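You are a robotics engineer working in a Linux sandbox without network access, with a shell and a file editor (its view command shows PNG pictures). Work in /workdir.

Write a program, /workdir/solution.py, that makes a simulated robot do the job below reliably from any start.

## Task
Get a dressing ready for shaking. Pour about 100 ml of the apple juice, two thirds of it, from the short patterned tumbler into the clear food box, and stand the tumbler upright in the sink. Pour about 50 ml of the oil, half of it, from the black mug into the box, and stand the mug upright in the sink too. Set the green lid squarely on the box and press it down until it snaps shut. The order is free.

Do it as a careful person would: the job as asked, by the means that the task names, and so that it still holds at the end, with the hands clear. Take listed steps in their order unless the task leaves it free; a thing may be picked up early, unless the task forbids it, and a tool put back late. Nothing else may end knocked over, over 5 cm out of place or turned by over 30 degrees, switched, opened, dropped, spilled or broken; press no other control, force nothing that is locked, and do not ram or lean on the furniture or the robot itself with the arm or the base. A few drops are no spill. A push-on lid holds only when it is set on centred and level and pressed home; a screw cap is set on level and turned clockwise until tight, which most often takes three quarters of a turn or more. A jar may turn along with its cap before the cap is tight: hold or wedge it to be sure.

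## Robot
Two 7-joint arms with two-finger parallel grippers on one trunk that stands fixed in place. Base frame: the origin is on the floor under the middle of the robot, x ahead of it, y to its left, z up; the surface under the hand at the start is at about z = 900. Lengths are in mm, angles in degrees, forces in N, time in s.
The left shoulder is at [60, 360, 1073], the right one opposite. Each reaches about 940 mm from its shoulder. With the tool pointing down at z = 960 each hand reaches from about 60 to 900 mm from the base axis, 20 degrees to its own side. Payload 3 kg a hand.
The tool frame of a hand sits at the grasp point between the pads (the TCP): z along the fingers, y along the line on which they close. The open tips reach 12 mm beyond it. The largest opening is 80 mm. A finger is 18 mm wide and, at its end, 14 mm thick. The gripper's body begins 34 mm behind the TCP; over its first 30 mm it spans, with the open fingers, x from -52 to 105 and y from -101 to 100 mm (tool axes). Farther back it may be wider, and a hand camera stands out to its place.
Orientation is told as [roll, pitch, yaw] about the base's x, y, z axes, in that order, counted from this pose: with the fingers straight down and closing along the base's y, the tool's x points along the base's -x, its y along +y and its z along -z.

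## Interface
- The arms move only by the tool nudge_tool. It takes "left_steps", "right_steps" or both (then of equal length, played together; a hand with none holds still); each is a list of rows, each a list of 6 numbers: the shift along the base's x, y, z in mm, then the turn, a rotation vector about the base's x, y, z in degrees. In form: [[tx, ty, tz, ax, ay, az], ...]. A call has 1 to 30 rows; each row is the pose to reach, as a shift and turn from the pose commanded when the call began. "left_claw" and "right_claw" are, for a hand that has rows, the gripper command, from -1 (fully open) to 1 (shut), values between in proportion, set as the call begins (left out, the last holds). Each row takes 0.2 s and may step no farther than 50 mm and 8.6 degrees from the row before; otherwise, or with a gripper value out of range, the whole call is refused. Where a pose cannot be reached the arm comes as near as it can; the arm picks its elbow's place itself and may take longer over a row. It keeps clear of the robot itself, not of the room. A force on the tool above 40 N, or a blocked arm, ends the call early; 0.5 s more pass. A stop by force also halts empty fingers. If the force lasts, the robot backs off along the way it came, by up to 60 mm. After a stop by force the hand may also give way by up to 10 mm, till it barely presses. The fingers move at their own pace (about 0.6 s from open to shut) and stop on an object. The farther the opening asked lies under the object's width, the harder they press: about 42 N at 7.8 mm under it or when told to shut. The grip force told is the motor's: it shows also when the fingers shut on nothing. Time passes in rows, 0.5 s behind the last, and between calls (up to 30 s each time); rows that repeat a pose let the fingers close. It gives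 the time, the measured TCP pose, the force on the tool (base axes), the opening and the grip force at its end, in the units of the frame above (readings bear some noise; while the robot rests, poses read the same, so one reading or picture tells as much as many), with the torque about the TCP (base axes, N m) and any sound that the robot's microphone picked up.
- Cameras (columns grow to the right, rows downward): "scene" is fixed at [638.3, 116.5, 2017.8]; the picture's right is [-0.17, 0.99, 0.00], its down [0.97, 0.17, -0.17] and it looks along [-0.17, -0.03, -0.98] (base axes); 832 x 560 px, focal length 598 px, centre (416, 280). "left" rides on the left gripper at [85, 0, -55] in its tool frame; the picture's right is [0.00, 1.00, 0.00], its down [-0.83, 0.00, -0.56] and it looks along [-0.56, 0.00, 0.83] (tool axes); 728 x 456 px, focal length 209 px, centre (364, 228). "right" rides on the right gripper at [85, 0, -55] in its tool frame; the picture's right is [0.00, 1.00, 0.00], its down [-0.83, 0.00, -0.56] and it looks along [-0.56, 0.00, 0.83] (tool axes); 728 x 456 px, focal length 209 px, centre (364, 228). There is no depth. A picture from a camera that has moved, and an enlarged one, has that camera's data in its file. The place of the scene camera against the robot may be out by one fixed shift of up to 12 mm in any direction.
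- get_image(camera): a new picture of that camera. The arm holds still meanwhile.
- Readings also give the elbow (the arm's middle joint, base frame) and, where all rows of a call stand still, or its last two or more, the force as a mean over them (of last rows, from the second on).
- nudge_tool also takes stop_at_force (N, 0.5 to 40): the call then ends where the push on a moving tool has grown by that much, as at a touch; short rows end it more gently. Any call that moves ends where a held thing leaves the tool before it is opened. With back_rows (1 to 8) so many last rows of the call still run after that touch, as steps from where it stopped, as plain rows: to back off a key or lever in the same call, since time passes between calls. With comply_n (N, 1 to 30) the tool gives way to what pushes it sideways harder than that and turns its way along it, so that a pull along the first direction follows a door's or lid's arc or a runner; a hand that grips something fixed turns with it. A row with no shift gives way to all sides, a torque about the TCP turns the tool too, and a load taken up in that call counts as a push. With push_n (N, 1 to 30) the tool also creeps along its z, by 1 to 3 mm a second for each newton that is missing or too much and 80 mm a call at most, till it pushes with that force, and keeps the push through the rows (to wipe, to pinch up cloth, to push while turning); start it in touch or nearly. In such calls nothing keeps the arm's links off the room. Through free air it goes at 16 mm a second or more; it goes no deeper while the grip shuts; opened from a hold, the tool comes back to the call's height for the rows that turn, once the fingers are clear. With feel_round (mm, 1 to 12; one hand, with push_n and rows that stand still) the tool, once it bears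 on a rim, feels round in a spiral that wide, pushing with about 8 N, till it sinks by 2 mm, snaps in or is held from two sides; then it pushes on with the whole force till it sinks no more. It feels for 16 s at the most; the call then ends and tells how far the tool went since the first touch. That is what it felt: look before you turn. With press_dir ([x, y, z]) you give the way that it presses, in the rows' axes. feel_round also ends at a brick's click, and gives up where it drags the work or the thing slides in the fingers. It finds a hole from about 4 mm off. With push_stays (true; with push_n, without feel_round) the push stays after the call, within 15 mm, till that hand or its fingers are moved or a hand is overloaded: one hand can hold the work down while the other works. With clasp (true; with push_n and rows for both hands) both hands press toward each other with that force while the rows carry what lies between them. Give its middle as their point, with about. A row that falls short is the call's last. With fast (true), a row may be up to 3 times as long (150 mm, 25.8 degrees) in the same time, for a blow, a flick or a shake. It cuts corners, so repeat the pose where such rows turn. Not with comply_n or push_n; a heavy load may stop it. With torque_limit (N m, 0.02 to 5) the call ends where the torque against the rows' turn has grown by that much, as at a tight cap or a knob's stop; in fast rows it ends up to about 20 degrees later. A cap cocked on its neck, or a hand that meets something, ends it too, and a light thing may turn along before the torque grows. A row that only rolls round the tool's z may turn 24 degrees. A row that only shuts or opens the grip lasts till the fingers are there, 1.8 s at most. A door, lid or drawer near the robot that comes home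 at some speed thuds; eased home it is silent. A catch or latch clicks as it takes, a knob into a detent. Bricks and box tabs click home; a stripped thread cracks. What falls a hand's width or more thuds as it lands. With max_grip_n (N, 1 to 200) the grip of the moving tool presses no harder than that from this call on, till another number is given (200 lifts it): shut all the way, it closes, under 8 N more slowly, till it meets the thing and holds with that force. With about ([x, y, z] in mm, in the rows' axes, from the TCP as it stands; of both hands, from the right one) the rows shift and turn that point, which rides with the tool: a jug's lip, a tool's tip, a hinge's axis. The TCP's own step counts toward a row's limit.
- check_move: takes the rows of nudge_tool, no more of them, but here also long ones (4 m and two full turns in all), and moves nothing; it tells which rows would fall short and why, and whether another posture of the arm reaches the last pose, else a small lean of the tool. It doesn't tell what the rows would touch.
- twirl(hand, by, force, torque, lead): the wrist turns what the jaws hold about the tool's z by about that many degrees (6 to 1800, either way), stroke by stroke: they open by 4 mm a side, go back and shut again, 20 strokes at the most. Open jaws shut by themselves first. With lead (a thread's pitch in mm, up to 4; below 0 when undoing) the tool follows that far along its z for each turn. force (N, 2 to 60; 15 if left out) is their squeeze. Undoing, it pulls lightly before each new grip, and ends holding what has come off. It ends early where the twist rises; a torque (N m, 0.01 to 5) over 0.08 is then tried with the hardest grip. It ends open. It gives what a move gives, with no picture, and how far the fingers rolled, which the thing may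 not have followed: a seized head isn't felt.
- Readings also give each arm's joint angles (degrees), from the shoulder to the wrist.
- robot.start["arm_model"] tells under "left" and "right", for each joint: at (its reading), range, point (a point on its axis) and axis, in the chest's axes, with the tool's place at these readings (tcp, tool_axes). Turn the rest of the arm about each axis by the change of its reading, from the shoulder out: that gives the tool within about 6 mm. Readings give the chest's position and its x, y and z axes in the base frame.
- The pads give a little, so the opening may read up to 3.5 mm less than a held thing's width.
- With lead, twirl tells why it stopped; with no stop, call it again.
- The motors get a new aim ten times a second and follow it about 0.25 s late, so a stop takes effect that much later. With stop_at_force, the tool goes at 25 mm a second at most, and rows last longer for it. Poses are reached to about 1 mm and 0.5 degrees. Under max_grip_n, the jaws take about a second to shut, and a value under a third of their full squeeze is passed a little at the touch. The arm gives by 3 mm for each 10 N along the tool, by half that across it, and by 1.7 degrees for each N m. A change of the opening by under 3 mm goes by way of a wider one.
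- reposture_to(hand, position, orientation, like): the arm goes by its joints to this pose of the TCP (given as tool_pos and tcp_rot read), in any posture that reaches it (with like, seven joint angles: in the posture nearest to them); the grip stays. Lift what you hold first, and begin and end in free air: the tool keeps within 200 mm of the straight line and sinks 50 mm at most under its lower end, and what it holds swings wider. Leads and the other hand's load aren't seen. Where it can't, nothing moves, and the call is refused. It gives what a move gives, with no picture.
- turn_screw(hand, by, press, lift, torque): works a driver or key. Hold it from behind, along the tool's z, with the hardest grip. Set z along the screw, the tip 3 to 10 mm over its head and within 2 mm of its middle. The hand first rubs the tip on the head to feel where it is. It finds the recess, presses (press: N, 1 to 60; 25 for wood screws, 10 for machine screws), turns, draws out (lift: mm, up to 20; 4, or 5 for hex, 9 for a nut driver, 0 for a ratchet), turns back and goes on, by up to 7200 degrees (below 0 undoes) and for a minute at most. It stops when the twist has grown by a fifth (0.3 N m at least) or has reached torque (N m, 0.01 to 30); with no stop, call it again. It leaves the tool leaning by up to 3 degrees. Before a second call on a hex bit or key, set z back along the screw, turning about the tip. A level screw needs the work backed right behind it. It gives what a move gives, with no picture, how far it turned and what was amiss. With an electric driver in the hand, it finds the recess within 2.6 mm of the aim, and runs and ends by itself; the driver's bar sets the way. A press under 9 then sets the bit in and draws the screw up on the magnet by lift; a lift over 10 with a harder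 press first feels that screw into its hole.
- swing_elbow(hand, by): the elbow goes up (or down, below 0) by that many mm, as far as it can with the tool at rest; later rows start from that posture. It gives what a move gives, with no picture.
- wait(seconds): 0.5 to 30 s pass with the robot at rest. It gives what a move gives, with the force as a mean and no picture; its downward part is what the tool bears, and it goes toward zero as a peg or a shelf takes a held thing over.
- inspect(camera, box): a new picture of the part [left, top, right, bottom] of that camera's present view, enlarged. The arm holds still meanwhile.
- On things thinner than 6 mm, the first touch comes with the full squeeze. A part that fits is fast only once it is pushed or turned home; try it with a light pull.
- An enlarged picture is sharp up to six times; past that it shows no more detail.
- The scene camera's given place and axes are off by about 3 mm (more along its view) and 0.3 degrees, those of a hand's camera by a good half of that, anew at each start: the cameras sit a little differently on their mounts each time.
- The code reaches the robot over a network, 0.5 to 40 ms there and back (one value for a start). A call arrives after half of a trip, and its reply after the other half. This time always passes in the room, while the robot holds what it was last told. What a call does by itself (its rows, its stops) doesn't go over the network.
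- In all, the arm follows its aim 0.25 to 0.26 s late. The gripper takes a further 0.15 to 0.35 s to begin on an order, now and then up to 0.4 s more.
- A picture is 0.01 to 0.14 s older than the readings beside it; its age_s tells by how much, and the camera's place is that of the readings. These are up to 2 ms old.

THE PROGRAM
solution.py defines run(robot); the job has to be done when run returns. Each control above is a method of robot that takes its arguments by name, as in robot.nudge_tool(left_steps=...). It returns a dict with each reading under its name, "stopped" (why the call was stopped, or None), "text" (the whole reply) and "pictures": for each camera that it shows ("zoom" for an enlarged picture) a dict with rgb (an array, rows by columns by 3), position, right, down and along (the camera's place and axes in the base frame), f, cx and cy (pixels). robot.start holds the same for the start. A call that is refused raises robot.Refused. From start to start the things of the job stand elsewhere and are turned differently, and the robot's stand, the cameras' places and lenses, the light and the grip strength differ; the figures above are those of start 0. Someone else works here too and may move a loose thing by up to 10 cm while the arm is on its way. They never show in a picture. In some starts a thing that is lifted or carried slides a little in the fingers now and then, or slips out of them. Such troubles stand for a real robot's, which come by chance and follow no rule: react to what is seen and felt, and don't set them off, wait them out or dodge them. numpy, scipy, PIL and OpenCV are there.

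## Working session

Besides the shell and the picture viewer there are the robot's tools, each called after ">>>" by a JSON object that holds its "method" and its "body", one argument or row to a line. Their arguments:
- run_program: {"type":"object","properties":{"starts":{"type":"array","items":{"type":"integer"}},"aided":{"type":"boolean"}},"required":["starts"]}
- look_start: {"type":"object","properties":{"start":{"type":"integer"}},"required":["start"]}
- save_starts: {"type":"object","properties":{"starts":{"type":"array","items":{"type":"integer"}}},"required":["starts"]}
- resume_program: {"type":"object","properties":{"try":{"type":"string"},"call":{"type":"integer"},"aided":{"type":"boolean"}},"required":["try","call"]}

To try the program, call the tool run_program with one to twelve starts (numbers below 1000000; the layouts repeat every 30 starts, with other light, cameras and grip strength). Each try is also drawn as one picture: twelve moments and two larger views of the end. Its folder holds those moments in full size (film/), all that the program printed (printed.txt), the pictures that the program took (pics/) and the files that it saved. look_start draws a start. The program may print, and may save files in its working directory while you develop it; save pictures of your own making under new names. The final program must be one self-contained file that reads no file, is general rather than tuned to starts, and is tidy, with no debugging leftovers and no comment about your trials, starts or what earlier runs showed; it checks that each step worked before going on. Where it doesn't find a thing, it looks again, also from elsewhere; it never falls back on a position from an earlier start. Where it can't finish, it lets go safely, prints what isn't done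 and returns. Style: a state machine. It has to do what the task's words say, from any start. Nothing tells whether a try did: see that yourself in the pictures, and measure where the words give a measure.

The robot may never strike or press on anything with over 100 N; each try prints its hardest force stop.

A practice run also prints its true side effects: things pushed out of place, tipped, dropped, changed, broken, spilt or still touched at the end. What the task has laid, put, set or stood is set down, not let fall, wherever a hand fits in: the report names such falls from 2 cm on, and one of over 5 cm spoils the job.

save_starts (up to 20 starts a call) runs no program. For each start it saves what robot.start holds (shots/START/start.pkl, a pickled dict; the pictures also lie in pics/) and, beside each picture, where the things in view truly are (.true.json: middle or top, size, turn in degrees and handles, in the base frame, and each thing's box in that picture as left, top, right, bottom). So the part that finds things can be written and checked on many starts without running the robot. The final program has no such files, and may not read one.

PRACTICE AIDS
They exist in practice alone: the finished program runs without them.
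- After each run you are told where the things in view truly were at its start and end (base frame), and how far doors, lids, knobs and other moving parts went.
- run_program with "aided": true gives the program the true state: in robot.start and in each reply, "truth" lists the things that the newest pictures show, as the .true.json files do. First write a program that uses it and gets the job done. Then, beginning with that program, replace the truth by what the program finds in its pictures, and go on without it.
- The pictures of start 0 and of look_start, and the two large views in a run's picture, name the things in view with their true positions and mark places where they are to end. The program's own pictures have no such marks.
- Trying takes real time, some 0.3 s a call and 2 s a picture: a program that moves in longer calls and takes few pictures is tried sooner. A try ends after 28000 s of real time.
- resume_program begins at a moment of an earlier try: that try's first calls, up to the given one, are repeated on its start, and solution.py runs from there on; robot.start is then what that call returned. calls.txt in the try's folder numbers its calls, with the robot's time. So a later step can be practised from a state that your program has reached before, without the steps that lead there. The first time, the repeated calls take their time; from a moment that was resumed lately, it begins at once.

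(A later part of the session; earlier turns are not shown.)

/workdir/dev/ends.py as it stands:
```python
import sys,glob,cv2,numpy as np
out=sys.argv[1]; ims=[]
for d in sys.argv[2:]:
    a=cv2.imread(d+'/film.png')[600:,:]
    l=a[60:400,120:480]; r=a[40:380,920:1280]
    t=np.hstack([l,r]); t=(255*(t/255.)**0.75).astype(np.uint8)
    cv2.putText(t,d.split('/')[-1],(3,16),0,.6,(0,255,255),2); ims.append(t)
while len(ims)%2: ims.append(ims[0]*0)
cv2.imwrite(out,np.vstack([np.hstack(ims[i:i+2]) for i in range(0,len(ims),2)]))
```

View /tmp/e1.png

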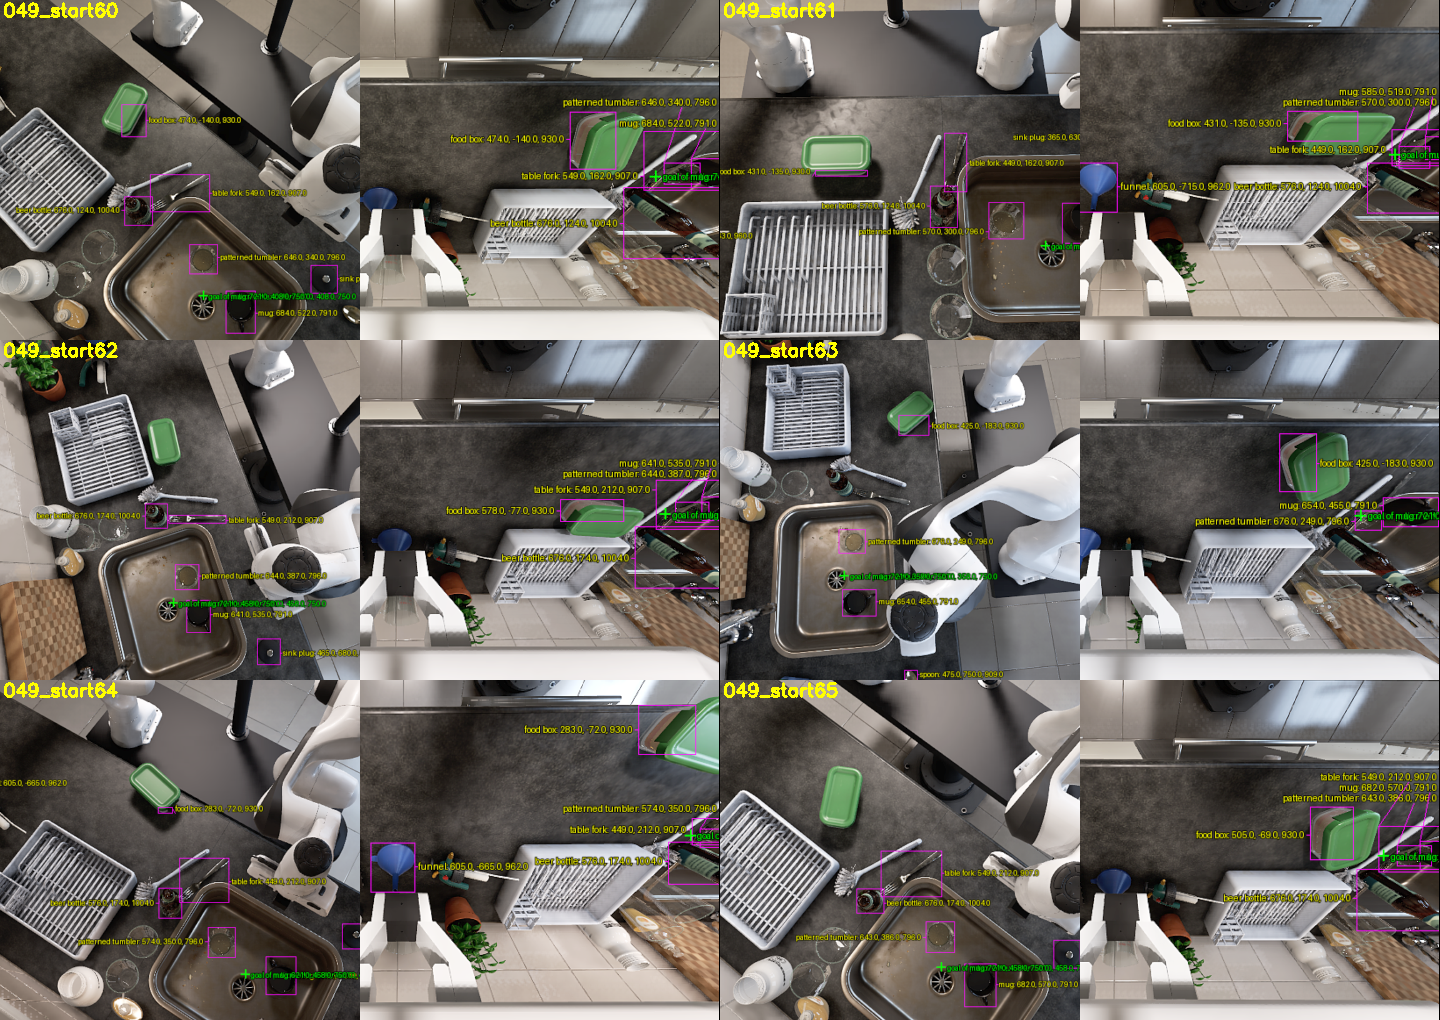

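View /tmp/e2.png

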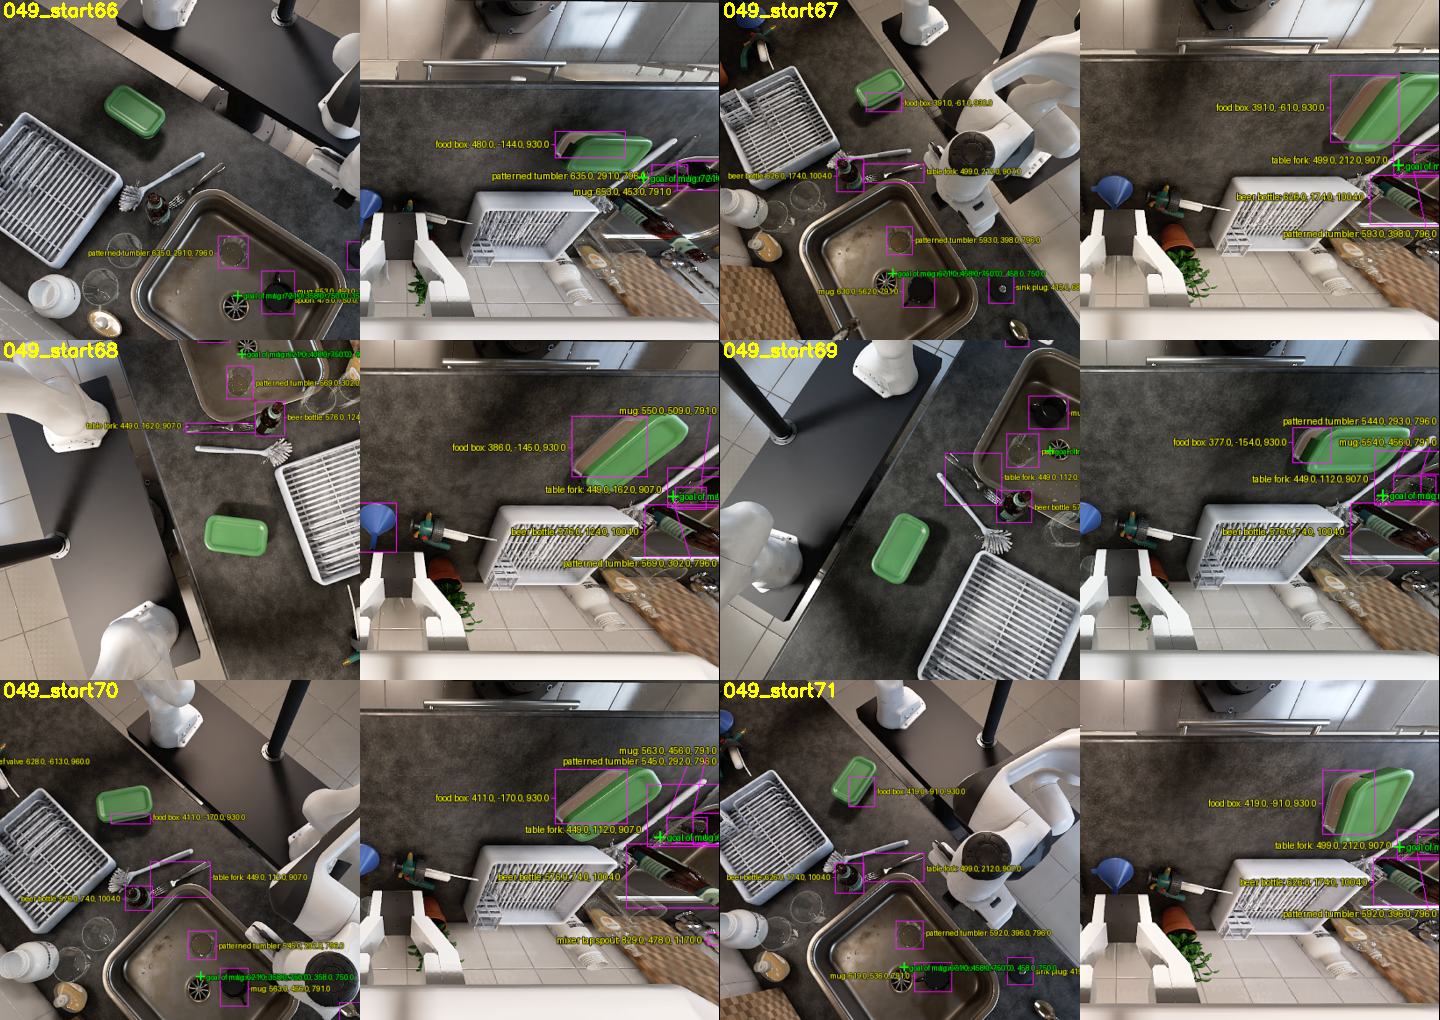

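>>> {"method": "run_program", "body": {
  "starts": [72,73,74,75,76,77,78,79,80,81,82,83]
}}

```text
start 72: the program ran to its end; ended at 442 s after 108 calls; force stops 0; side effects: none; picture: runs/050_start72/film.png
truly, at the start (base frame, mm): patterned tumbler middle [702.0, 109.0, 946.0], turned -78.0 degrees; food box middle [441.0, -91.0, 930.0], turned -148.0 degrees; sink bowl top [671.0, 458.0, 750.0], turned -90.0 degrees; mug middle [411.0, 399.0, 941.0], turned -14.0 degrees; beer bottle middle [626.0, 174.0, 1004.0], turned -90.0 degrees; table fork middle [499.0, 212.0, 907.0], turned -17.0 degrees; dish brush middle [539.0, 125.0, 922.0], turned -24.0 degrees; tall glass middle [760.0, 175.0, 964.0], turned -82.0 degrees; lid middle [440.0, -271.0, 913.0], turned -90.0 degrees; dish drainer middle [748.0, -127.0, 950.0], turned -90.0 degrees; soap pump middle [918.0, 227.0, 1056.0], slid to -0.0 (shut 0.0, open 11.0)
truly, at the end (base frame, mm): patterned tumbler middle [593.0, 390.0, 796.0], turned -63.0 degrees; food box middle [440.0, -92.0, 930.0], turned -148.0 degrees; sink bowl top [671.0, 458.0, 750.0], turned -90.0 degrees; mug middle [610.0, 524.0, 791.0], turned -82.0 degrees; table fork middle [499.0, 212.0, 907.0], turned -17.0 degrees; beer bottle middle [626.0, 174.0, 1004.0], turned -90.0 degrees; sink plug middle [415.0, 680.0, 913.0], turned -90.0 degrees
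truly, parts that move: soap pump slides from 0 (shut) to 11 (open) mm: -0 at the start, -0 to -0 on the way, -0 at the end; relief valve slides from 0 (shut) to 8 (open) mm: -0 at the start, -0 to -0 on the way, -0 at the end; tap lever turns from 0 (shut) to 40 (open) degrees: 0 at the start, 0 to 0 on the way, 0 at the end; mixer tap spout turns from 0 (shut) to 60 (open) degrees: 24 at the start, 24 to 24 on the way, 24 at the end; sprayer plunger slides from 0 (shut) to 85 (open) mm: 0 at the start, 0 to 0 on the way, 0 at the end; thumb lever turns from 0 (shut) to 14 (open) degrees: -0 at the start, -0 to -0 on the way, -0 at the end
Poured 98 ml of juice.
Poured 48 ml of oil.
lay_lid: the right hand stopped on its way: stopped in row 9 (right hand): the held thing left the tool; the commanded pose is now the measured one
All done.

start 73: the program ran to its end; ended at 464 s after 98 calls; force stops 0; side effects: none; picture: runs/050_start73/film.png
truly, at the start (base frame, mm): patterned tumbler middle [752.0, 9.0, 946.0], turned -78.0 degrees; food box middle [459.0, -195.0, 930.0], turned -174.0 degrees; sink bowl top [721.0, 358.0, 750.0], turned -90.0 degrees; mug middle [411.0, 416.0, 941.0], turned -64.0 degrees; beer bottle middle [676.0, 74.0, 1004.0], turned -90.0 degrees; table fork middle [549.0, 112.0, 907.0], turned -17.0 degrees; tall glass middle [810.0, 75.0, 964.0], turned -82.0 degrees; lid middle [490.0, -371.0, 913.0], turned -90.0 degrees; dish brush middle [589.0, 25.0, 922.0], turned -24.0 degrees; mixer tap spout middle [929.0, 478.0, 1170.0], turned to 24.0 degrees (shut 0.0, open 60.0); soap pump middle [968.0, 127.0, 1056.0], slid to -0.0 (shut 0.0, open 11.0); dish drainer middle [798.0, -227.0, 950.0], turned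 -90.0 degrees; pump collar middle [972.0, 130.0, 973.0], turned -86.0 degrees; tall glass middle [910.0, 78.0, 964.0], turned -65.0 degrees; chequered chopping board middle [1027.0, 291.0, 1072.0], turned -90.0 degrees
truly, at the end (base frame, mm): patterned tumbler middle [674.0, 249.0, 796.0], turned -154.0 degrees; food box middle [457.0, -198.0, 930.0], turned -175.0 degrees; sink bowl top [721.0, 358.0, 750.0], turned -90.0 degrees; mug middle [645.0, 426.0, 791.0], turned -126.0 degrees; sink plug middle [465.0, 580.0, 913.0], turned -90.0 degrees; spoon middle [475.0, 750.0, 909.0], turned -78.0 degrees
truly, parts that move: mixer tap spout turns from 0 (shut) to 60 (open) degrees: 24 at the start, 24 to 24 on the way, 24 at the end; soap pump slides from 0 (shut) to 11 (open) mm: -0 at the start, -0 to -0 on the way, -0 at the end; tap lever turns from 0 (shut) to 40 (open) degrees: 0 at the start, 0 to 0 on the way, 0 at the end; relief valve slides from 0 (shut) to 8 (open) mm: -0 at the start, -0 to -0 on the way, -0 at the end; sprayer plunger slides from 0 (shut) to 85 (open) mm: 0 at the start, 0 to 0 on the way, 0 at the end; thumb lever turns from 0 (shut) to 14 (open) degrees: -0 at the start, -0 to -0 on the way, -0 at the end
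Poured 96 ml of juice.
Poured 56 ml of oil.
All done.

start 74: the program ran to its end; ended at 383 s after 89 calls; force stops 0; side effects: none; picture: runs/050_start74/film.png
truly, at the start (base frame, mm): patterned tumbler middle [652.0, 59.0, 946.0], turned -78.0 degrees; food box middle [329.0, -173.0, 930.0], turned 0.0 degrees; sink bowl top [621.0, 408.0, 750.0], turned -90.0 degrees; mug middle [325.0, 323.0, 941.0], turned -3.0 degrees; dish drainer middle [698.0, -177.0, 950.0], turned -90.0 degrees; beer bottle middle [576.0, 124.0, 1004.0], turned -90.0 degrees; lid middle [390.0, -321.0, 913.0], turned -90.0 degrees; tall glass middle [710.0, 125.0, 964.0], turned -82.0 degrees; sprayer pump head middle [639.0, -472.0, 945.0], turned -5.0 degrees; table fork middle [449.0, 162.0, 907.0], turned -17.0 degrees; soap pump middle [868.0, 177.0, 1056.0], slid to -0.0 (shut 0.0, open 11.0); relief valve middle [628.0, -563.0, 960.0], slid to -0.0 (shut 0.0, open 8.0); pot of basil middle [825.0, -485.0, 1025.0], turned -60.0 degrees; dish brush middle [489.0, 75.0, 922.0], turned -24.0 degrees; pump collar middle [872.0, 180.0, 973.0], turned -86.0 degrees; tall glass middle [810.0, 128.0, 964.0], turned -65.0 degrees
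truly, at the end (base frame, mm): patterned tumbler middle [543.0, 343.0, 796.0], turned -61.0 degrees; food box middle [324.0, -170.0, 930.0], turned 0.0 degrees; sink bowl top [621.0, 408.0, 750.0], turned -90.0 degrees; mug middle [560.0, 476.0, 791.0], turned 19.0 degrees; sink plug middle [365.0, 630.0, 913.0], turned -90.0 degrees; beer bottle middle [576.0, 124.0, 1004.0], turned -90.0 degrees; table fork middle [449.0, 162.0, 907.0], turned -17.0 degrees; funnel middle [605.0, -715.0, 962.0], turned -90.0 degrees
truly, parts that move: soap pump slides from 0 (shut) to 11 (open) mm: -0 at the start, -0 to -0 on the way, -0 at the end; relief valve slides from 0 (shut) to 8 (open) mm: -0 at the start, -0 to -0 on the way, -0 at the end; mixer tap spout turns from 0 (shut) to 60 (open) degrees: 24 at the start, 24 to 24 on the way, 24 at the end; sprayer plunger slides from 0 (shut) to 85 (open) mm: 0 at the start, 0 to 0 on the way, 0 at the end; tap lever turns from 0 (shut) to 40 (open) degrees: 0 at the start, 0 to 0 on the way, 0 at the end
Poured 94 ml of juice.
Poured 48 ml of oil.
All done.

start 75: the program ran to its end; ended at 421 s after 93 calls; force stops 0; side effects: none; picture: runs/050_start75/film.png
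truly, at the start (base frame, mm): patterned tumbler middle [702.0, 59.0, 946.0], turned -78.0 degrees; food box middle [483.0, -134.0, 930.0], turned 96.0 degrees; sink bowl top [671.0, 408.0, 750.0], turned -90.0 degrees; mug middle [334.0, 407.0, 941.0], turned 76.0 degrees; beer bottle middle [626.0, 124.0, 1004.0], turned -90.0 degrees; table fork middle [499.0, 162.0, 907.0], turned -17.0 degrees; dish drainer middle [748.0, -177.0, 950.0], turned -90.0 degrees; lid middle [440.0, -321.0, 913.0], turned -90.0 degrees; dish brush middle [539.0, 75.0, 922.0], turned -24.0 degrees; tall glass middle [760.0, 125.0, 964.0], turned -82.0 degrees
truly, at the end (base frame, mm): patterned tumbler middle [593.0, 350.0, 796.0], turned -69.0 degrees; food box middle [481.0, -136.0, 930.0], turned 98.0 degrees; sink bowl top [671.0, 408.0, 750.0], turned -90.0 degrees; mug middle [635.0, 512.0, 791.0], turned -14.0 degrees; sink plug middle [415.0, 630.0, 913.0], turned -90.0 degrees; table fork middle [499.0, 162.0, 907.0], turned -17.0 degrees; beer bottle middle [626.0, 124.0, 1004.0], turned -90.0 degrees; mixer tap spout middle [879.0, 528.0, 1170.0], turned to 24.0 degrees (shut 0.0, open 60.0)
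truly, parts that move: soap pump slides from 0 (shut) to 11 (open) mm: -0 at the start, -0 to -0 on the way, -0 at the end; relief valve slides from 0 (shut) to 8 (open) mm: -0 at the start, -0 to -0 on the way, -0 at the end; tap lever turns from 0 (shut) to 40 (open) degrees: 0 at the start, 0 to 0 on the way, 0 at the end; mixer tap spout turns from 0 (shut) to 60 (open) degrees: 24 at the start, 24 to 24 on the way, 24 at the end; sprayer plunger slides from 0 (shut) to 85 (open) mm: 0 at the start, 0 to 0 on the way, 0 at the end
Poured 100 ml of juice.
Poured 50 ml of oil.
All done.

start 76: the program ran to its end; ended at 452 s after 96 calls; force stops 0; side effects: none; picture: runs/050_start76/film.png
truly, at the start (base frame, mm): patterned tumbler middle [702.0, 109.0, 946.0], turned -78.0 degrees; food box middle [466.0, -68.0, 930.0], turned 18.0 degrees; sink bowl top [671.0, 458.0, 750.0], turned -90.0 degrees; mug middle [378.0, 323.0, 941.0], turned 171.0 degrees; lid middle [440.0, -271.0, 913.0], turned -90.0 degrees; beer bottle middle [626.0, 174.0, 1004.0], turned -90.0 degrees; table fork middle [499.0, 212.0, 907.0], turned -17.0 degrees; dish brush middle [539.0, 125.0, 922.0], turned -24.0 degrees; mixer tap spout middle [879.0, 578.0, 1170.0], turned to 24.0 degrees (shut 0.0, open 60.0); dish drainer middle [748.0, -127.0, 950.0], turned -90.0 degrees
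truly, at the end (base frame, mm): patterned tumbler middle [594.0, 392.0, 796.0], turned 22.0 degrees; food box middle [469.0, -69.0, 930.0], turned 19.0 degrees; sink bowl top [671.0, 458.0, 750.0], turned -90.0 degrees; mug middle [632.0, 575.0, 791.0], turned 52.0 degrees; table fork middle [499.0, 212.0, 907.0], turned -17.0 degrees; beer bottle middle [626.0, 174.0, 1004.0], turned -90.0 degrees; sink plug middle [415.0, 680.0, 913.0], turned -90.0 degrees
truly, parts that move: mixer tap spout turns from 0 (shut) to 60 (open) degrees: 24 at the start, 24 to 24 on the way, 24 at the end; relief valve slides from 0 (shut) to 8 (open) mm: -0 at the start, -0 to -0 on the way, -0 at the end; soap pump slides from 0 (shut) to 11 (open) mm: -0 at the start, -0 to -0 on the way, -0 at the end; tap lever turns from 0 (shut) to 40 (open) degrees: 0 at the start, 0 to 0 on the way, 0 at the end; sprayer plunger slides from 0 (shut) to 85 (open) mm: 0 at the start, 0 to 0 on the way, 0 at the end; thumb lever turns from 0 (shut) to 14 (open) degrees: -0 at the start, -0 to -0 on the way, -0 at the end
Poured 112 ml of juice.
Poured 56 ml of oil.
All done.

start 77: the program ran to its end; ended at 387 s after 90 calls; force stops 0; side effects: none; picture: runs/050_start77/film.png
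truly, at the start (base frame, mm): patterned tumbler middle [702.0, 109.0, 946.0], turned -78.0 degrees; food box middle [498.0, -58.0, 930.0], turned 8.0 degrees; sink bowl top [671.0, 458.0, 750.0], turned -90.0 degrees; mug middle [340.0, 409.0, 941.0], turned 74.0 degrees; beer bottle middle [626.0, 174.0, 1004.0], turned -90.0 degrees; table fork middle [499.0, 212.0, 907.0], turned -17.0 degrees; dish brush middle [539.0, 125.0, 922.0], turned -24.0 degrees; lid middle [440.0, -271.0, 913.0], turned -90.0 degrees; dish drainer middle [748.0, -127.0, 950.0], turned -90.0 degrees; tall glass middle [760.0, 175.0, 964.0], turned -82.0 degrees
truly, at the end (base frame, mm): patterned tumbler middle [592.0, 393.0, 796.0], turned -61.0 degrees; food box middle [501.0, -59.0, 930.0], turned 9.0 degrees; sink bowl top [671.0, 458.0, 750.0], turned -90.0 degrees; mug middle [635.0, 559.0, 791.0], turned -9.0 degrees; table fork middle [499.0, 212.0, 907.0], turned -17.0 degrees; beer bottle middle [626.0, 174.0, 1004.0], turned -90.0 degrees; sink plug middle [415.0, 680.0, 913.0], turned -90.0 degrees
truly, parts that move: relief valve slides from 0 (shut) to 8 (open) mm: -0 at the start, -0 to -0 on the way, -0 at the end; soap pump slides from 0 (shut) to 11 (open) mm: -0 at the start, -0 to -0 on the way, -0 at the end; tap lever turns from 0 (shut) to 40 (open) degrees: 0 at the start, 0 to 0 on the way, 0 at the end; mixer tap spout turns from 0 (shut) to 60 (open) degrees: 24 at the start, 24 to 24 on the way, 24 at the end; sprayer plunger slides from 0 (shut) to 85 (open) mm: 0 at the start, 0 to 0 on the way, 0 at the end
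Poured 99 ml of juice.
Poured 47 ml of oil.
All done.

start 78: the program ran to its end; ended at 444 s after 95 calls; force stops 0; side effects: none; picture: runs/050_start78/film.png
truly, at the start (base frame, mm): patterned tumbler middle [702.0, 59.0, 946.0], turned -78.0 degrees; food box middle [390.0, -96.0, 930.0], turned -2.0 degrees; sink bowl top [671.0, 408.0, 750.0], turned -90.0 degrees; mug middle [384.0, 486.0, 941.0], turned 144.0 degrees; beer bottle middle [626.0, 124.0, 1004.0], turned -90.0 degrees; table fork middle [499.0, 162.0, 907.0], turned -17.0 degrees; dish drainer middle [748.0, -177.0, 950.0], turned -90.0 degrees; lid middle [440.0, -321.0, 913.0], turned -90.0 degrees; dish brush middle [539.0, 75.0, 922.0], turned -24.0 degrees
truly, at the end (base frame, mm): patterned tumbler middle [602.0, 351.0, 796.0], turned -52.0 degrees; food box middle [392.0, -98.0, 930.0], turned 0.0 degrees; sink bowl top [671.0, 408.0, 750.0], turned -90.0 degrees; mug middle [637.0, 513.0, 791.0], turned 11.0 degrees; sink plug middle [415.0, 630.0, 913.0], turned -90.0 degrees; table fork middle [499.0, 162.0, 907.0], turned -17.0 degrees; beer bottle middle [626.0, 124.0, 1004.0], turned -90.0 degrees; mixer tap spout middle [879.0, 528.0, 1170.0], turned to 24.0 degrees (shut 0.0, open 60.0)
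truly, parts that move: soap pump slides from 0 (shut) to 11 (open) mm: -0 at the start, -0 to -0 on the way, -0 at the end; tap lever turns from 0 (shut) to 40 (open) degrees: 0 at the start, 0 to 0 on the way, 0 at the end; relief valve slides from 0 (shut) to 8 (open) mm: -0 at the start, -0 to -0 on the way, -0 at the end; sprayer plunger slides from 0 (shut) to 85 (open) mm: 0 at the start, 0 to 0 on the way, 0 at the end; mixer tap spout turns from 0 (shut) to 60 (open) degrees: 24 at the start, 24 to 24 on the way, 24 at the end
Poured 96 ml of juice.
Poured 54 ml of oil.
All done.

start 79: the program ran to its end; ended at 449 s after 96 calls; force stops 0; side effects: none; picture: runs/050_start79/film.png
truly, at the start (base frame, mm): patterned tumbler middle [652.0, 59.0, 946.0], turned -78.0 degrees; food box middle [432.0, -124.0, 930.0], turned 160.0 degrees; sink bowl top [621.0, 408.0, 750.0], turned -90.0 degrees; mug middle [359.0, 513.0, 941.0], turned -28.0 degrees; beer bottle middle [576.0, 124.0, 1004.0], turned -90.0 degrees; table fork middle [449.0, 162.0, 907.0], turned -17.0 degrees; dish brush middle [489.0, 75.0, 922.0], turned -24.0 degrees; lid middle [390.0, -321.0, 913.0], turned -90.0 degrees; dish drainer middle [698.0, -177.0, 950.0], turned -90.0 degrees; tall glass middle [710.0, 125.0, 964.0], turned -82.0 degrees; mixer tap spout middle [829.0, 528.0, 1170.0], turned to 24.0 degrees (shut 0.0, open 60.0)
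truly, at the end (base frame, mm): patterned tumbler middle [571.0, 302.0, 796.0], turned 68.0 degrees; food box middle [434.0, -128.0, 930.0], turned 160.0 degrees; sink bowl top [621.0, 408.0, 750.0], turned -90.0 degrees; mug middle [549.0, 478.0, 791.0], turned -115.0 degrees; sink plug middle [365.0, 630.0, 913.0], turned -90.0 degrees; mixer tap spout middle [829.0, 528.0, 1170.0], turned to 24.0 degrees (shut 0.0, open 60.0); beer bottle middle [576.0, 124.0, 1004.0], turned -90.0 degrees; table fork middle [449.0, 162.0, 907.0], turned -17.0 degrees; funnel middle [605.0, -715.0, 962.0], turned -90.0 degrees
truly, parts that move: mixer tap spout turns from 0 (shut) to 60 (open) degrees: 24 at the start, 24 to 24 on the way, 24 at the end; relief valve slides from 0 (shut) to 8 (open) mm: -0 at the start, -0 to -0 on the way, -0 at the end; soap pump slides from 0 (shut) to 11 (open) mm: -0 at the start, -0 to -0 on the way, -0 at the end; tap lever turns from 0 (shut) to 40 (open) degrees: 0 at the start, 0 to 0 on the way, 0 at the end; sprayer plunger slides from 0 (shut) to 85 (open) mm: 0 at the start, 0 to 0 on the way, 0 at the end
Poured 103 ml of juice.
Poured 47 ml of oil.
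All done.

start 80: the program ran to its end; ended at 422 s after 92 calls; force stops 0; side effects: none; picture: runs/050_start80/film.png
truly, at the start (base frame, mm): patterned tumbler middle [752.0, 109.0, 946.0], turned -78.0 degrees; food box middle [428.0, -89.0, 930.0], turned -177.0 degrees; sink bowl top [721.0, 458.0, 750.0], turned -90.0 degrees; mug middle [457.0, 552.0, 941.0], turned -73.0 degrees; beer bottle middle [676.0, 174.0, 1004.0], turned -90.0 degrees; lid middle [490.0, -271.0, 913.0], turned -90.0 degrees; dish drainer middle [798.0, -127.0, 950.0], turned -90.0 degrees; table fork middle [549.0, 212.0, 907.0], turned -17.0 degrees; mixer tap spout middle [929.0, 578.0, 1170.0], turned to 24.0 degrees (shut 0.0, open 60.0); tall glass middle [810.0, 175.0, 964.0], turned -82.0 degrees; dish brush middle [589.0, 125.0, 922.0], turned -24.0 degrees; sprayer pump head middle [739.0, -422.0, 945.0], turned -5.0 degrees; soap pump middle [968.0, 227.0, 1056.0], slid to -0.0 (shut 0.0, open 11.0); relief valve middle [728.0, -513.0, 960.0], slid to -0.0 (shut 0.0, open 8.0)
truly, at the end (base frame, mm): patterned tumbler middle [669.0, 352.0, 796.0], turned -131.0 degrees; food box middle [425.0, -92.0, 930.0], turned -179.0 degrees; sink bowl top [721.0, 458.0, 750.0], turned -90.0 degrees; mug middle [646.0, 528.0, 791.0], turned -119.0 degrees; table fork middle [549.0, 212.0, 907.0], turned -17.0 degrees; sink plug middle [465.0, 680.0, 913.0], turned -90.0 degrees; beer bottle middle [676.0, 174.0, 1004.0], turned -90.0 degrees
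truly, parts that move: mixer tap spout turns from 0 (shut) to 60 (open) degrees: 24 at the start, 24 to 24 on the way, 24 at the end; soap pump slides from 0 (shut) to 11 (open) mm: -0 at the start, -0 to -0 on the way, -0 at the end; relief valve slides from 0 (shut) to 8 (open) mm: -0 at the start, -0 to -0 on the way, -0 at the end; tap lever turns from 0 (shut) to 40 (open) degrees: 0 at the start, 0 to 0 on the way, 0 at the end; sprayer plunger slides from 0 (shut) to 85 (open) mm: 0 at the start, 0 to 0 on the way, 0 at the end; thumb lever turns from 0 (shut) to 14 (open) degrees: -0 at the start, -0 to -0 on the way, -0 at the end
Poured 102 ml of juice.
Poured 54 ml of oil.
All done.

start 81: the program ran to its end; ended at 426 s after 92 calls; force stops 0; side effects: none; picture: runs/050_start81/film.png
truly, at the start (base frame, mm): patterned tumbler middle [752.0, 109.0, 946.0], turned -78.0 degrees; food box middle [531.0, -88.0, 930.0], turned 35.0 degrees; sink bowl top [721.0, 458.0, 750.0], turned -90.0 degrees; mug middle [417.0, 527.0, 941.0], turned 4.0 degrees; beer bottle middle [676.0, 174.0, 1004.0], turned -90.0 degrees; table fork middle [549.0, 212.0, 907.0], turned -17.0 degrees; tall glass middle [810.0, 175.0, 964.0], turned -82.0 degrees; dish brush middle [589.0, 125.0, 922.0], turned -24.0 degrees; lid middle [490.0, -271.0, 913.0], turned -90.0 degrees; mixer tap spout middle [929.0, 578.0, 1170.0], turned to 24.0 degrees (shut 0.0, open 60.0); soap pump middle [968.0, 227.0, 1056.0], slid to -0.0 (shut 0.0, open 11.0)
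truly, at the end (base frame, mm): patterned tumbler middle [673.0, 350.0, 796.0], turned -136.0 degrees; food box middle [531.0, -84.0, 930.0], turned 33.0 degrees; sink bowl top [721.0, 458.0, 750.0], turned -90.0 degrees; mug middle [641.0, 501.0, 791.0], turned -99.0 degrees; table fork middle [549.0, 212.0, 907.0], turned -17.0 degrees; sink plug middle [465.0, 680.0, 913.0], turned -90.0 degrees; beer bottle middle [676.0, 174.0, 1004.0], turned -90.0 degrees
truly, parts that move: mixer tap spout turns from 0 (shut) to 60 (open) degrees: 24 at the start, 24 to 24 on the way, 24 at the end; soap pump slides from 0 (shut) to 11 (open) mm: -0 at the start, -0 to -0 on the way, -0 at the end; relief valve slides from 0 (shut) to 8 (open) mm: -0 at the start, -0 to -0 on the way, -0 at the end; sprayer plunger slides from 0 (shut) to 85 (open) mm: 0 at the start, 0 to 0 on the way, 0 at the end; thumb lever turns from 0 (shut) to 14 (open) degrees: -0 at the start, -0 to -0 on the way, -0 at the end
Poured 94 ml of juice.
Poured 54 ml of oil.
All done.

start 82: the program ran to its end; ended at 418 s after 92 calls; force stops 0; side effects: none; picture: runs/050_start82/film.png
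truly, at the start (base frame, mm): patterned tumbler middle [702.0, 109.0, 946.0], turned -78.0 degrees; food box middle [452.0, -86.0, 930.0], turned 155.0 degrees; sink bowl top [671.0, 458.0, 750.0], turned -90.0 degrees; mug middle [405.0, 454.0, 941.0], turned -162.0 degrees; dish drainer middle [748.0, -127.0, 950.0], turned -90.0 degrees; beer bottle middle [626.0, 174.0, 1004.0], turned -90.0 degrees; table fork middle [499.0, 212.0, 907.0], turned -17.0 degrees; dish brush middle [539.0, 125.0, 922.0], turned -24.0 degrees; lid middle [440.0, -271.0, 913.0], turned -90.0 degrees; tall glass middle [760.0, 175.0, 964.0], turned -82.0 degrees
truly, at the end (base frame, mm): patterned tumbler middle [593.0, 397.0, 796.0], turned -57.0 degrees; food box middle [454.0, -90.0, 930.0], turned 156.0 degrees; sink bowl top [671.0, 458.0, 750.0], turned -90.0 degrees; mug middle [611.0, 562.0, 791.0], turned 72.0 degrees; table fork middle [499.0, 212.0, 907.0], turned -17.0 degrees; beer bottle middle [626.0, 174.0, 1004.0], turned -90.0 degrees; sink plug middle [415.0, 680.0, 913.0], turned -90.0 degrees
truly, parts that move: relief valve slides from 0 (shut) to 8 (open) mm: -0 at the start, -0 to -0 on the way, -0 at the end; soap pump slides from 0 (shut) to 11 (open) mm: -0 at the start, -0 to -0 on the way, -0 at the end; tap lever turns from 0 (shut) to 40 (open) degrees: 0 at the start, 0 to 0 on the way, 0 at the end; mixer tap spout turns from 0 (shut) to 60 (open) degrees: 24 at the start, 24 to 24 on the way, 24 at the end; sprayer plunger slides from 0 (shut) to 85 (open) mm: 0 at the start, 0 to 0 on the way, 0 at the end
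Poured 95 ml of juice.
Poured 54 ml of oil.
All done.

start 83: the program ran to its end; ended at 393 s after 90 calls; force stops 0; side effects: none; picture: runs/050_start83/film.png
truly, at the start (base frame, mm): patterned tumbler middle [702.0, 9.0, 946.0], turned -78.0 degrees; food box middle [458.0, -153.0, 930.0], turned 11.0 degrees; sink bowl top [671.0, 358.0, 750.0], turned -90.0 degrees; mug middle [374.0, 400.0, 941.0], turned -108.0 degrees; beer bottle middle [626.0, 74.0, 1004.0], turned -90.0 degrees; table fork middle [499.0, 112.0, 907.0], turned -17.0 degrees; dish drainer middle [748.0, -227.0, 950.0], turned -90.0 degrees; dish brush middle [539.0, 25.0, 922.0], turned -24.0 degrees; lid middle [440.0, -371.0, 913.0], turned -90.0 degrees; tall glass middle [760.0, 75.0, 964.0], turned -82.0 degrees; sprayer pump head middle [689.0, -522.0, 945.0], turned -5.0 degrees; relief valve middle [678.0, -613.0, 960.0], slid to -0.0 (shut 0.0, open 8.0)
truly, at the end (base frame, mm): patterned tumbler middle [621.0, 251.0, 796.0], turned -140.0 degrees; food box middle [456.0, -152.0, 930.0], turned 11.0 degrees; sink bowl top [671.0, 358.0, 750.0], turned -90.0 degrees; mug middle [605.0, 456.0, 791.0], turned -165.0 degrees; sink plug middle [415.0, 580.0, 913.0], turned -90.0 degrees; spoon middle [425.0, 750.0, 909.0], turned -78.0 degrees; mixer tap spout middle [879.0, 478.0, 1170.0], turned to 24.0 degrees (shut 0.0, open 60.0)
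truly, parts that move: relief valve slides from 0 (shut) to 8 (open) mm: -0 at the start, -0 to -0 on the way, -0 at the end; soap pump slides from 0 (shut) to 11 (open) mm: -0 at the start, -0 to -0 on the way, -0 at the end; tap lever turns from 0 (shut) to 40 (open) degrees: 0 at the start, 0 to 0 on the way, 0 at the end; mixer tap spout turns from 0 (shut) to 60 (open) degrees: 24 at the start, 24 to 24 on the way, 24 at the end; sprayer plunger slides from 0 (shut) to 85 (open) mm: 0 at the start, 0 to 0 on the way, 0 at the end; thumb lever turns from 0 (shut) to 14 (open) degrees: -0 at the start, -0 to -0 on the way, -0 at the end
Poured 94 ml of juice.
Poured 48 ml of oil.
All done.
```

```bash
cd /workdir; cmp solution.py runs/050_start83/solution.py && echo same; python dev/ends.py /tmp/e1.png runs/050_start7{2,3,4,5,6,7}; python dev/ends.py /tmp/e2.png runs/050_start7{8,9} runs/050_start8{0,1,2,3}
```

```text
same
```

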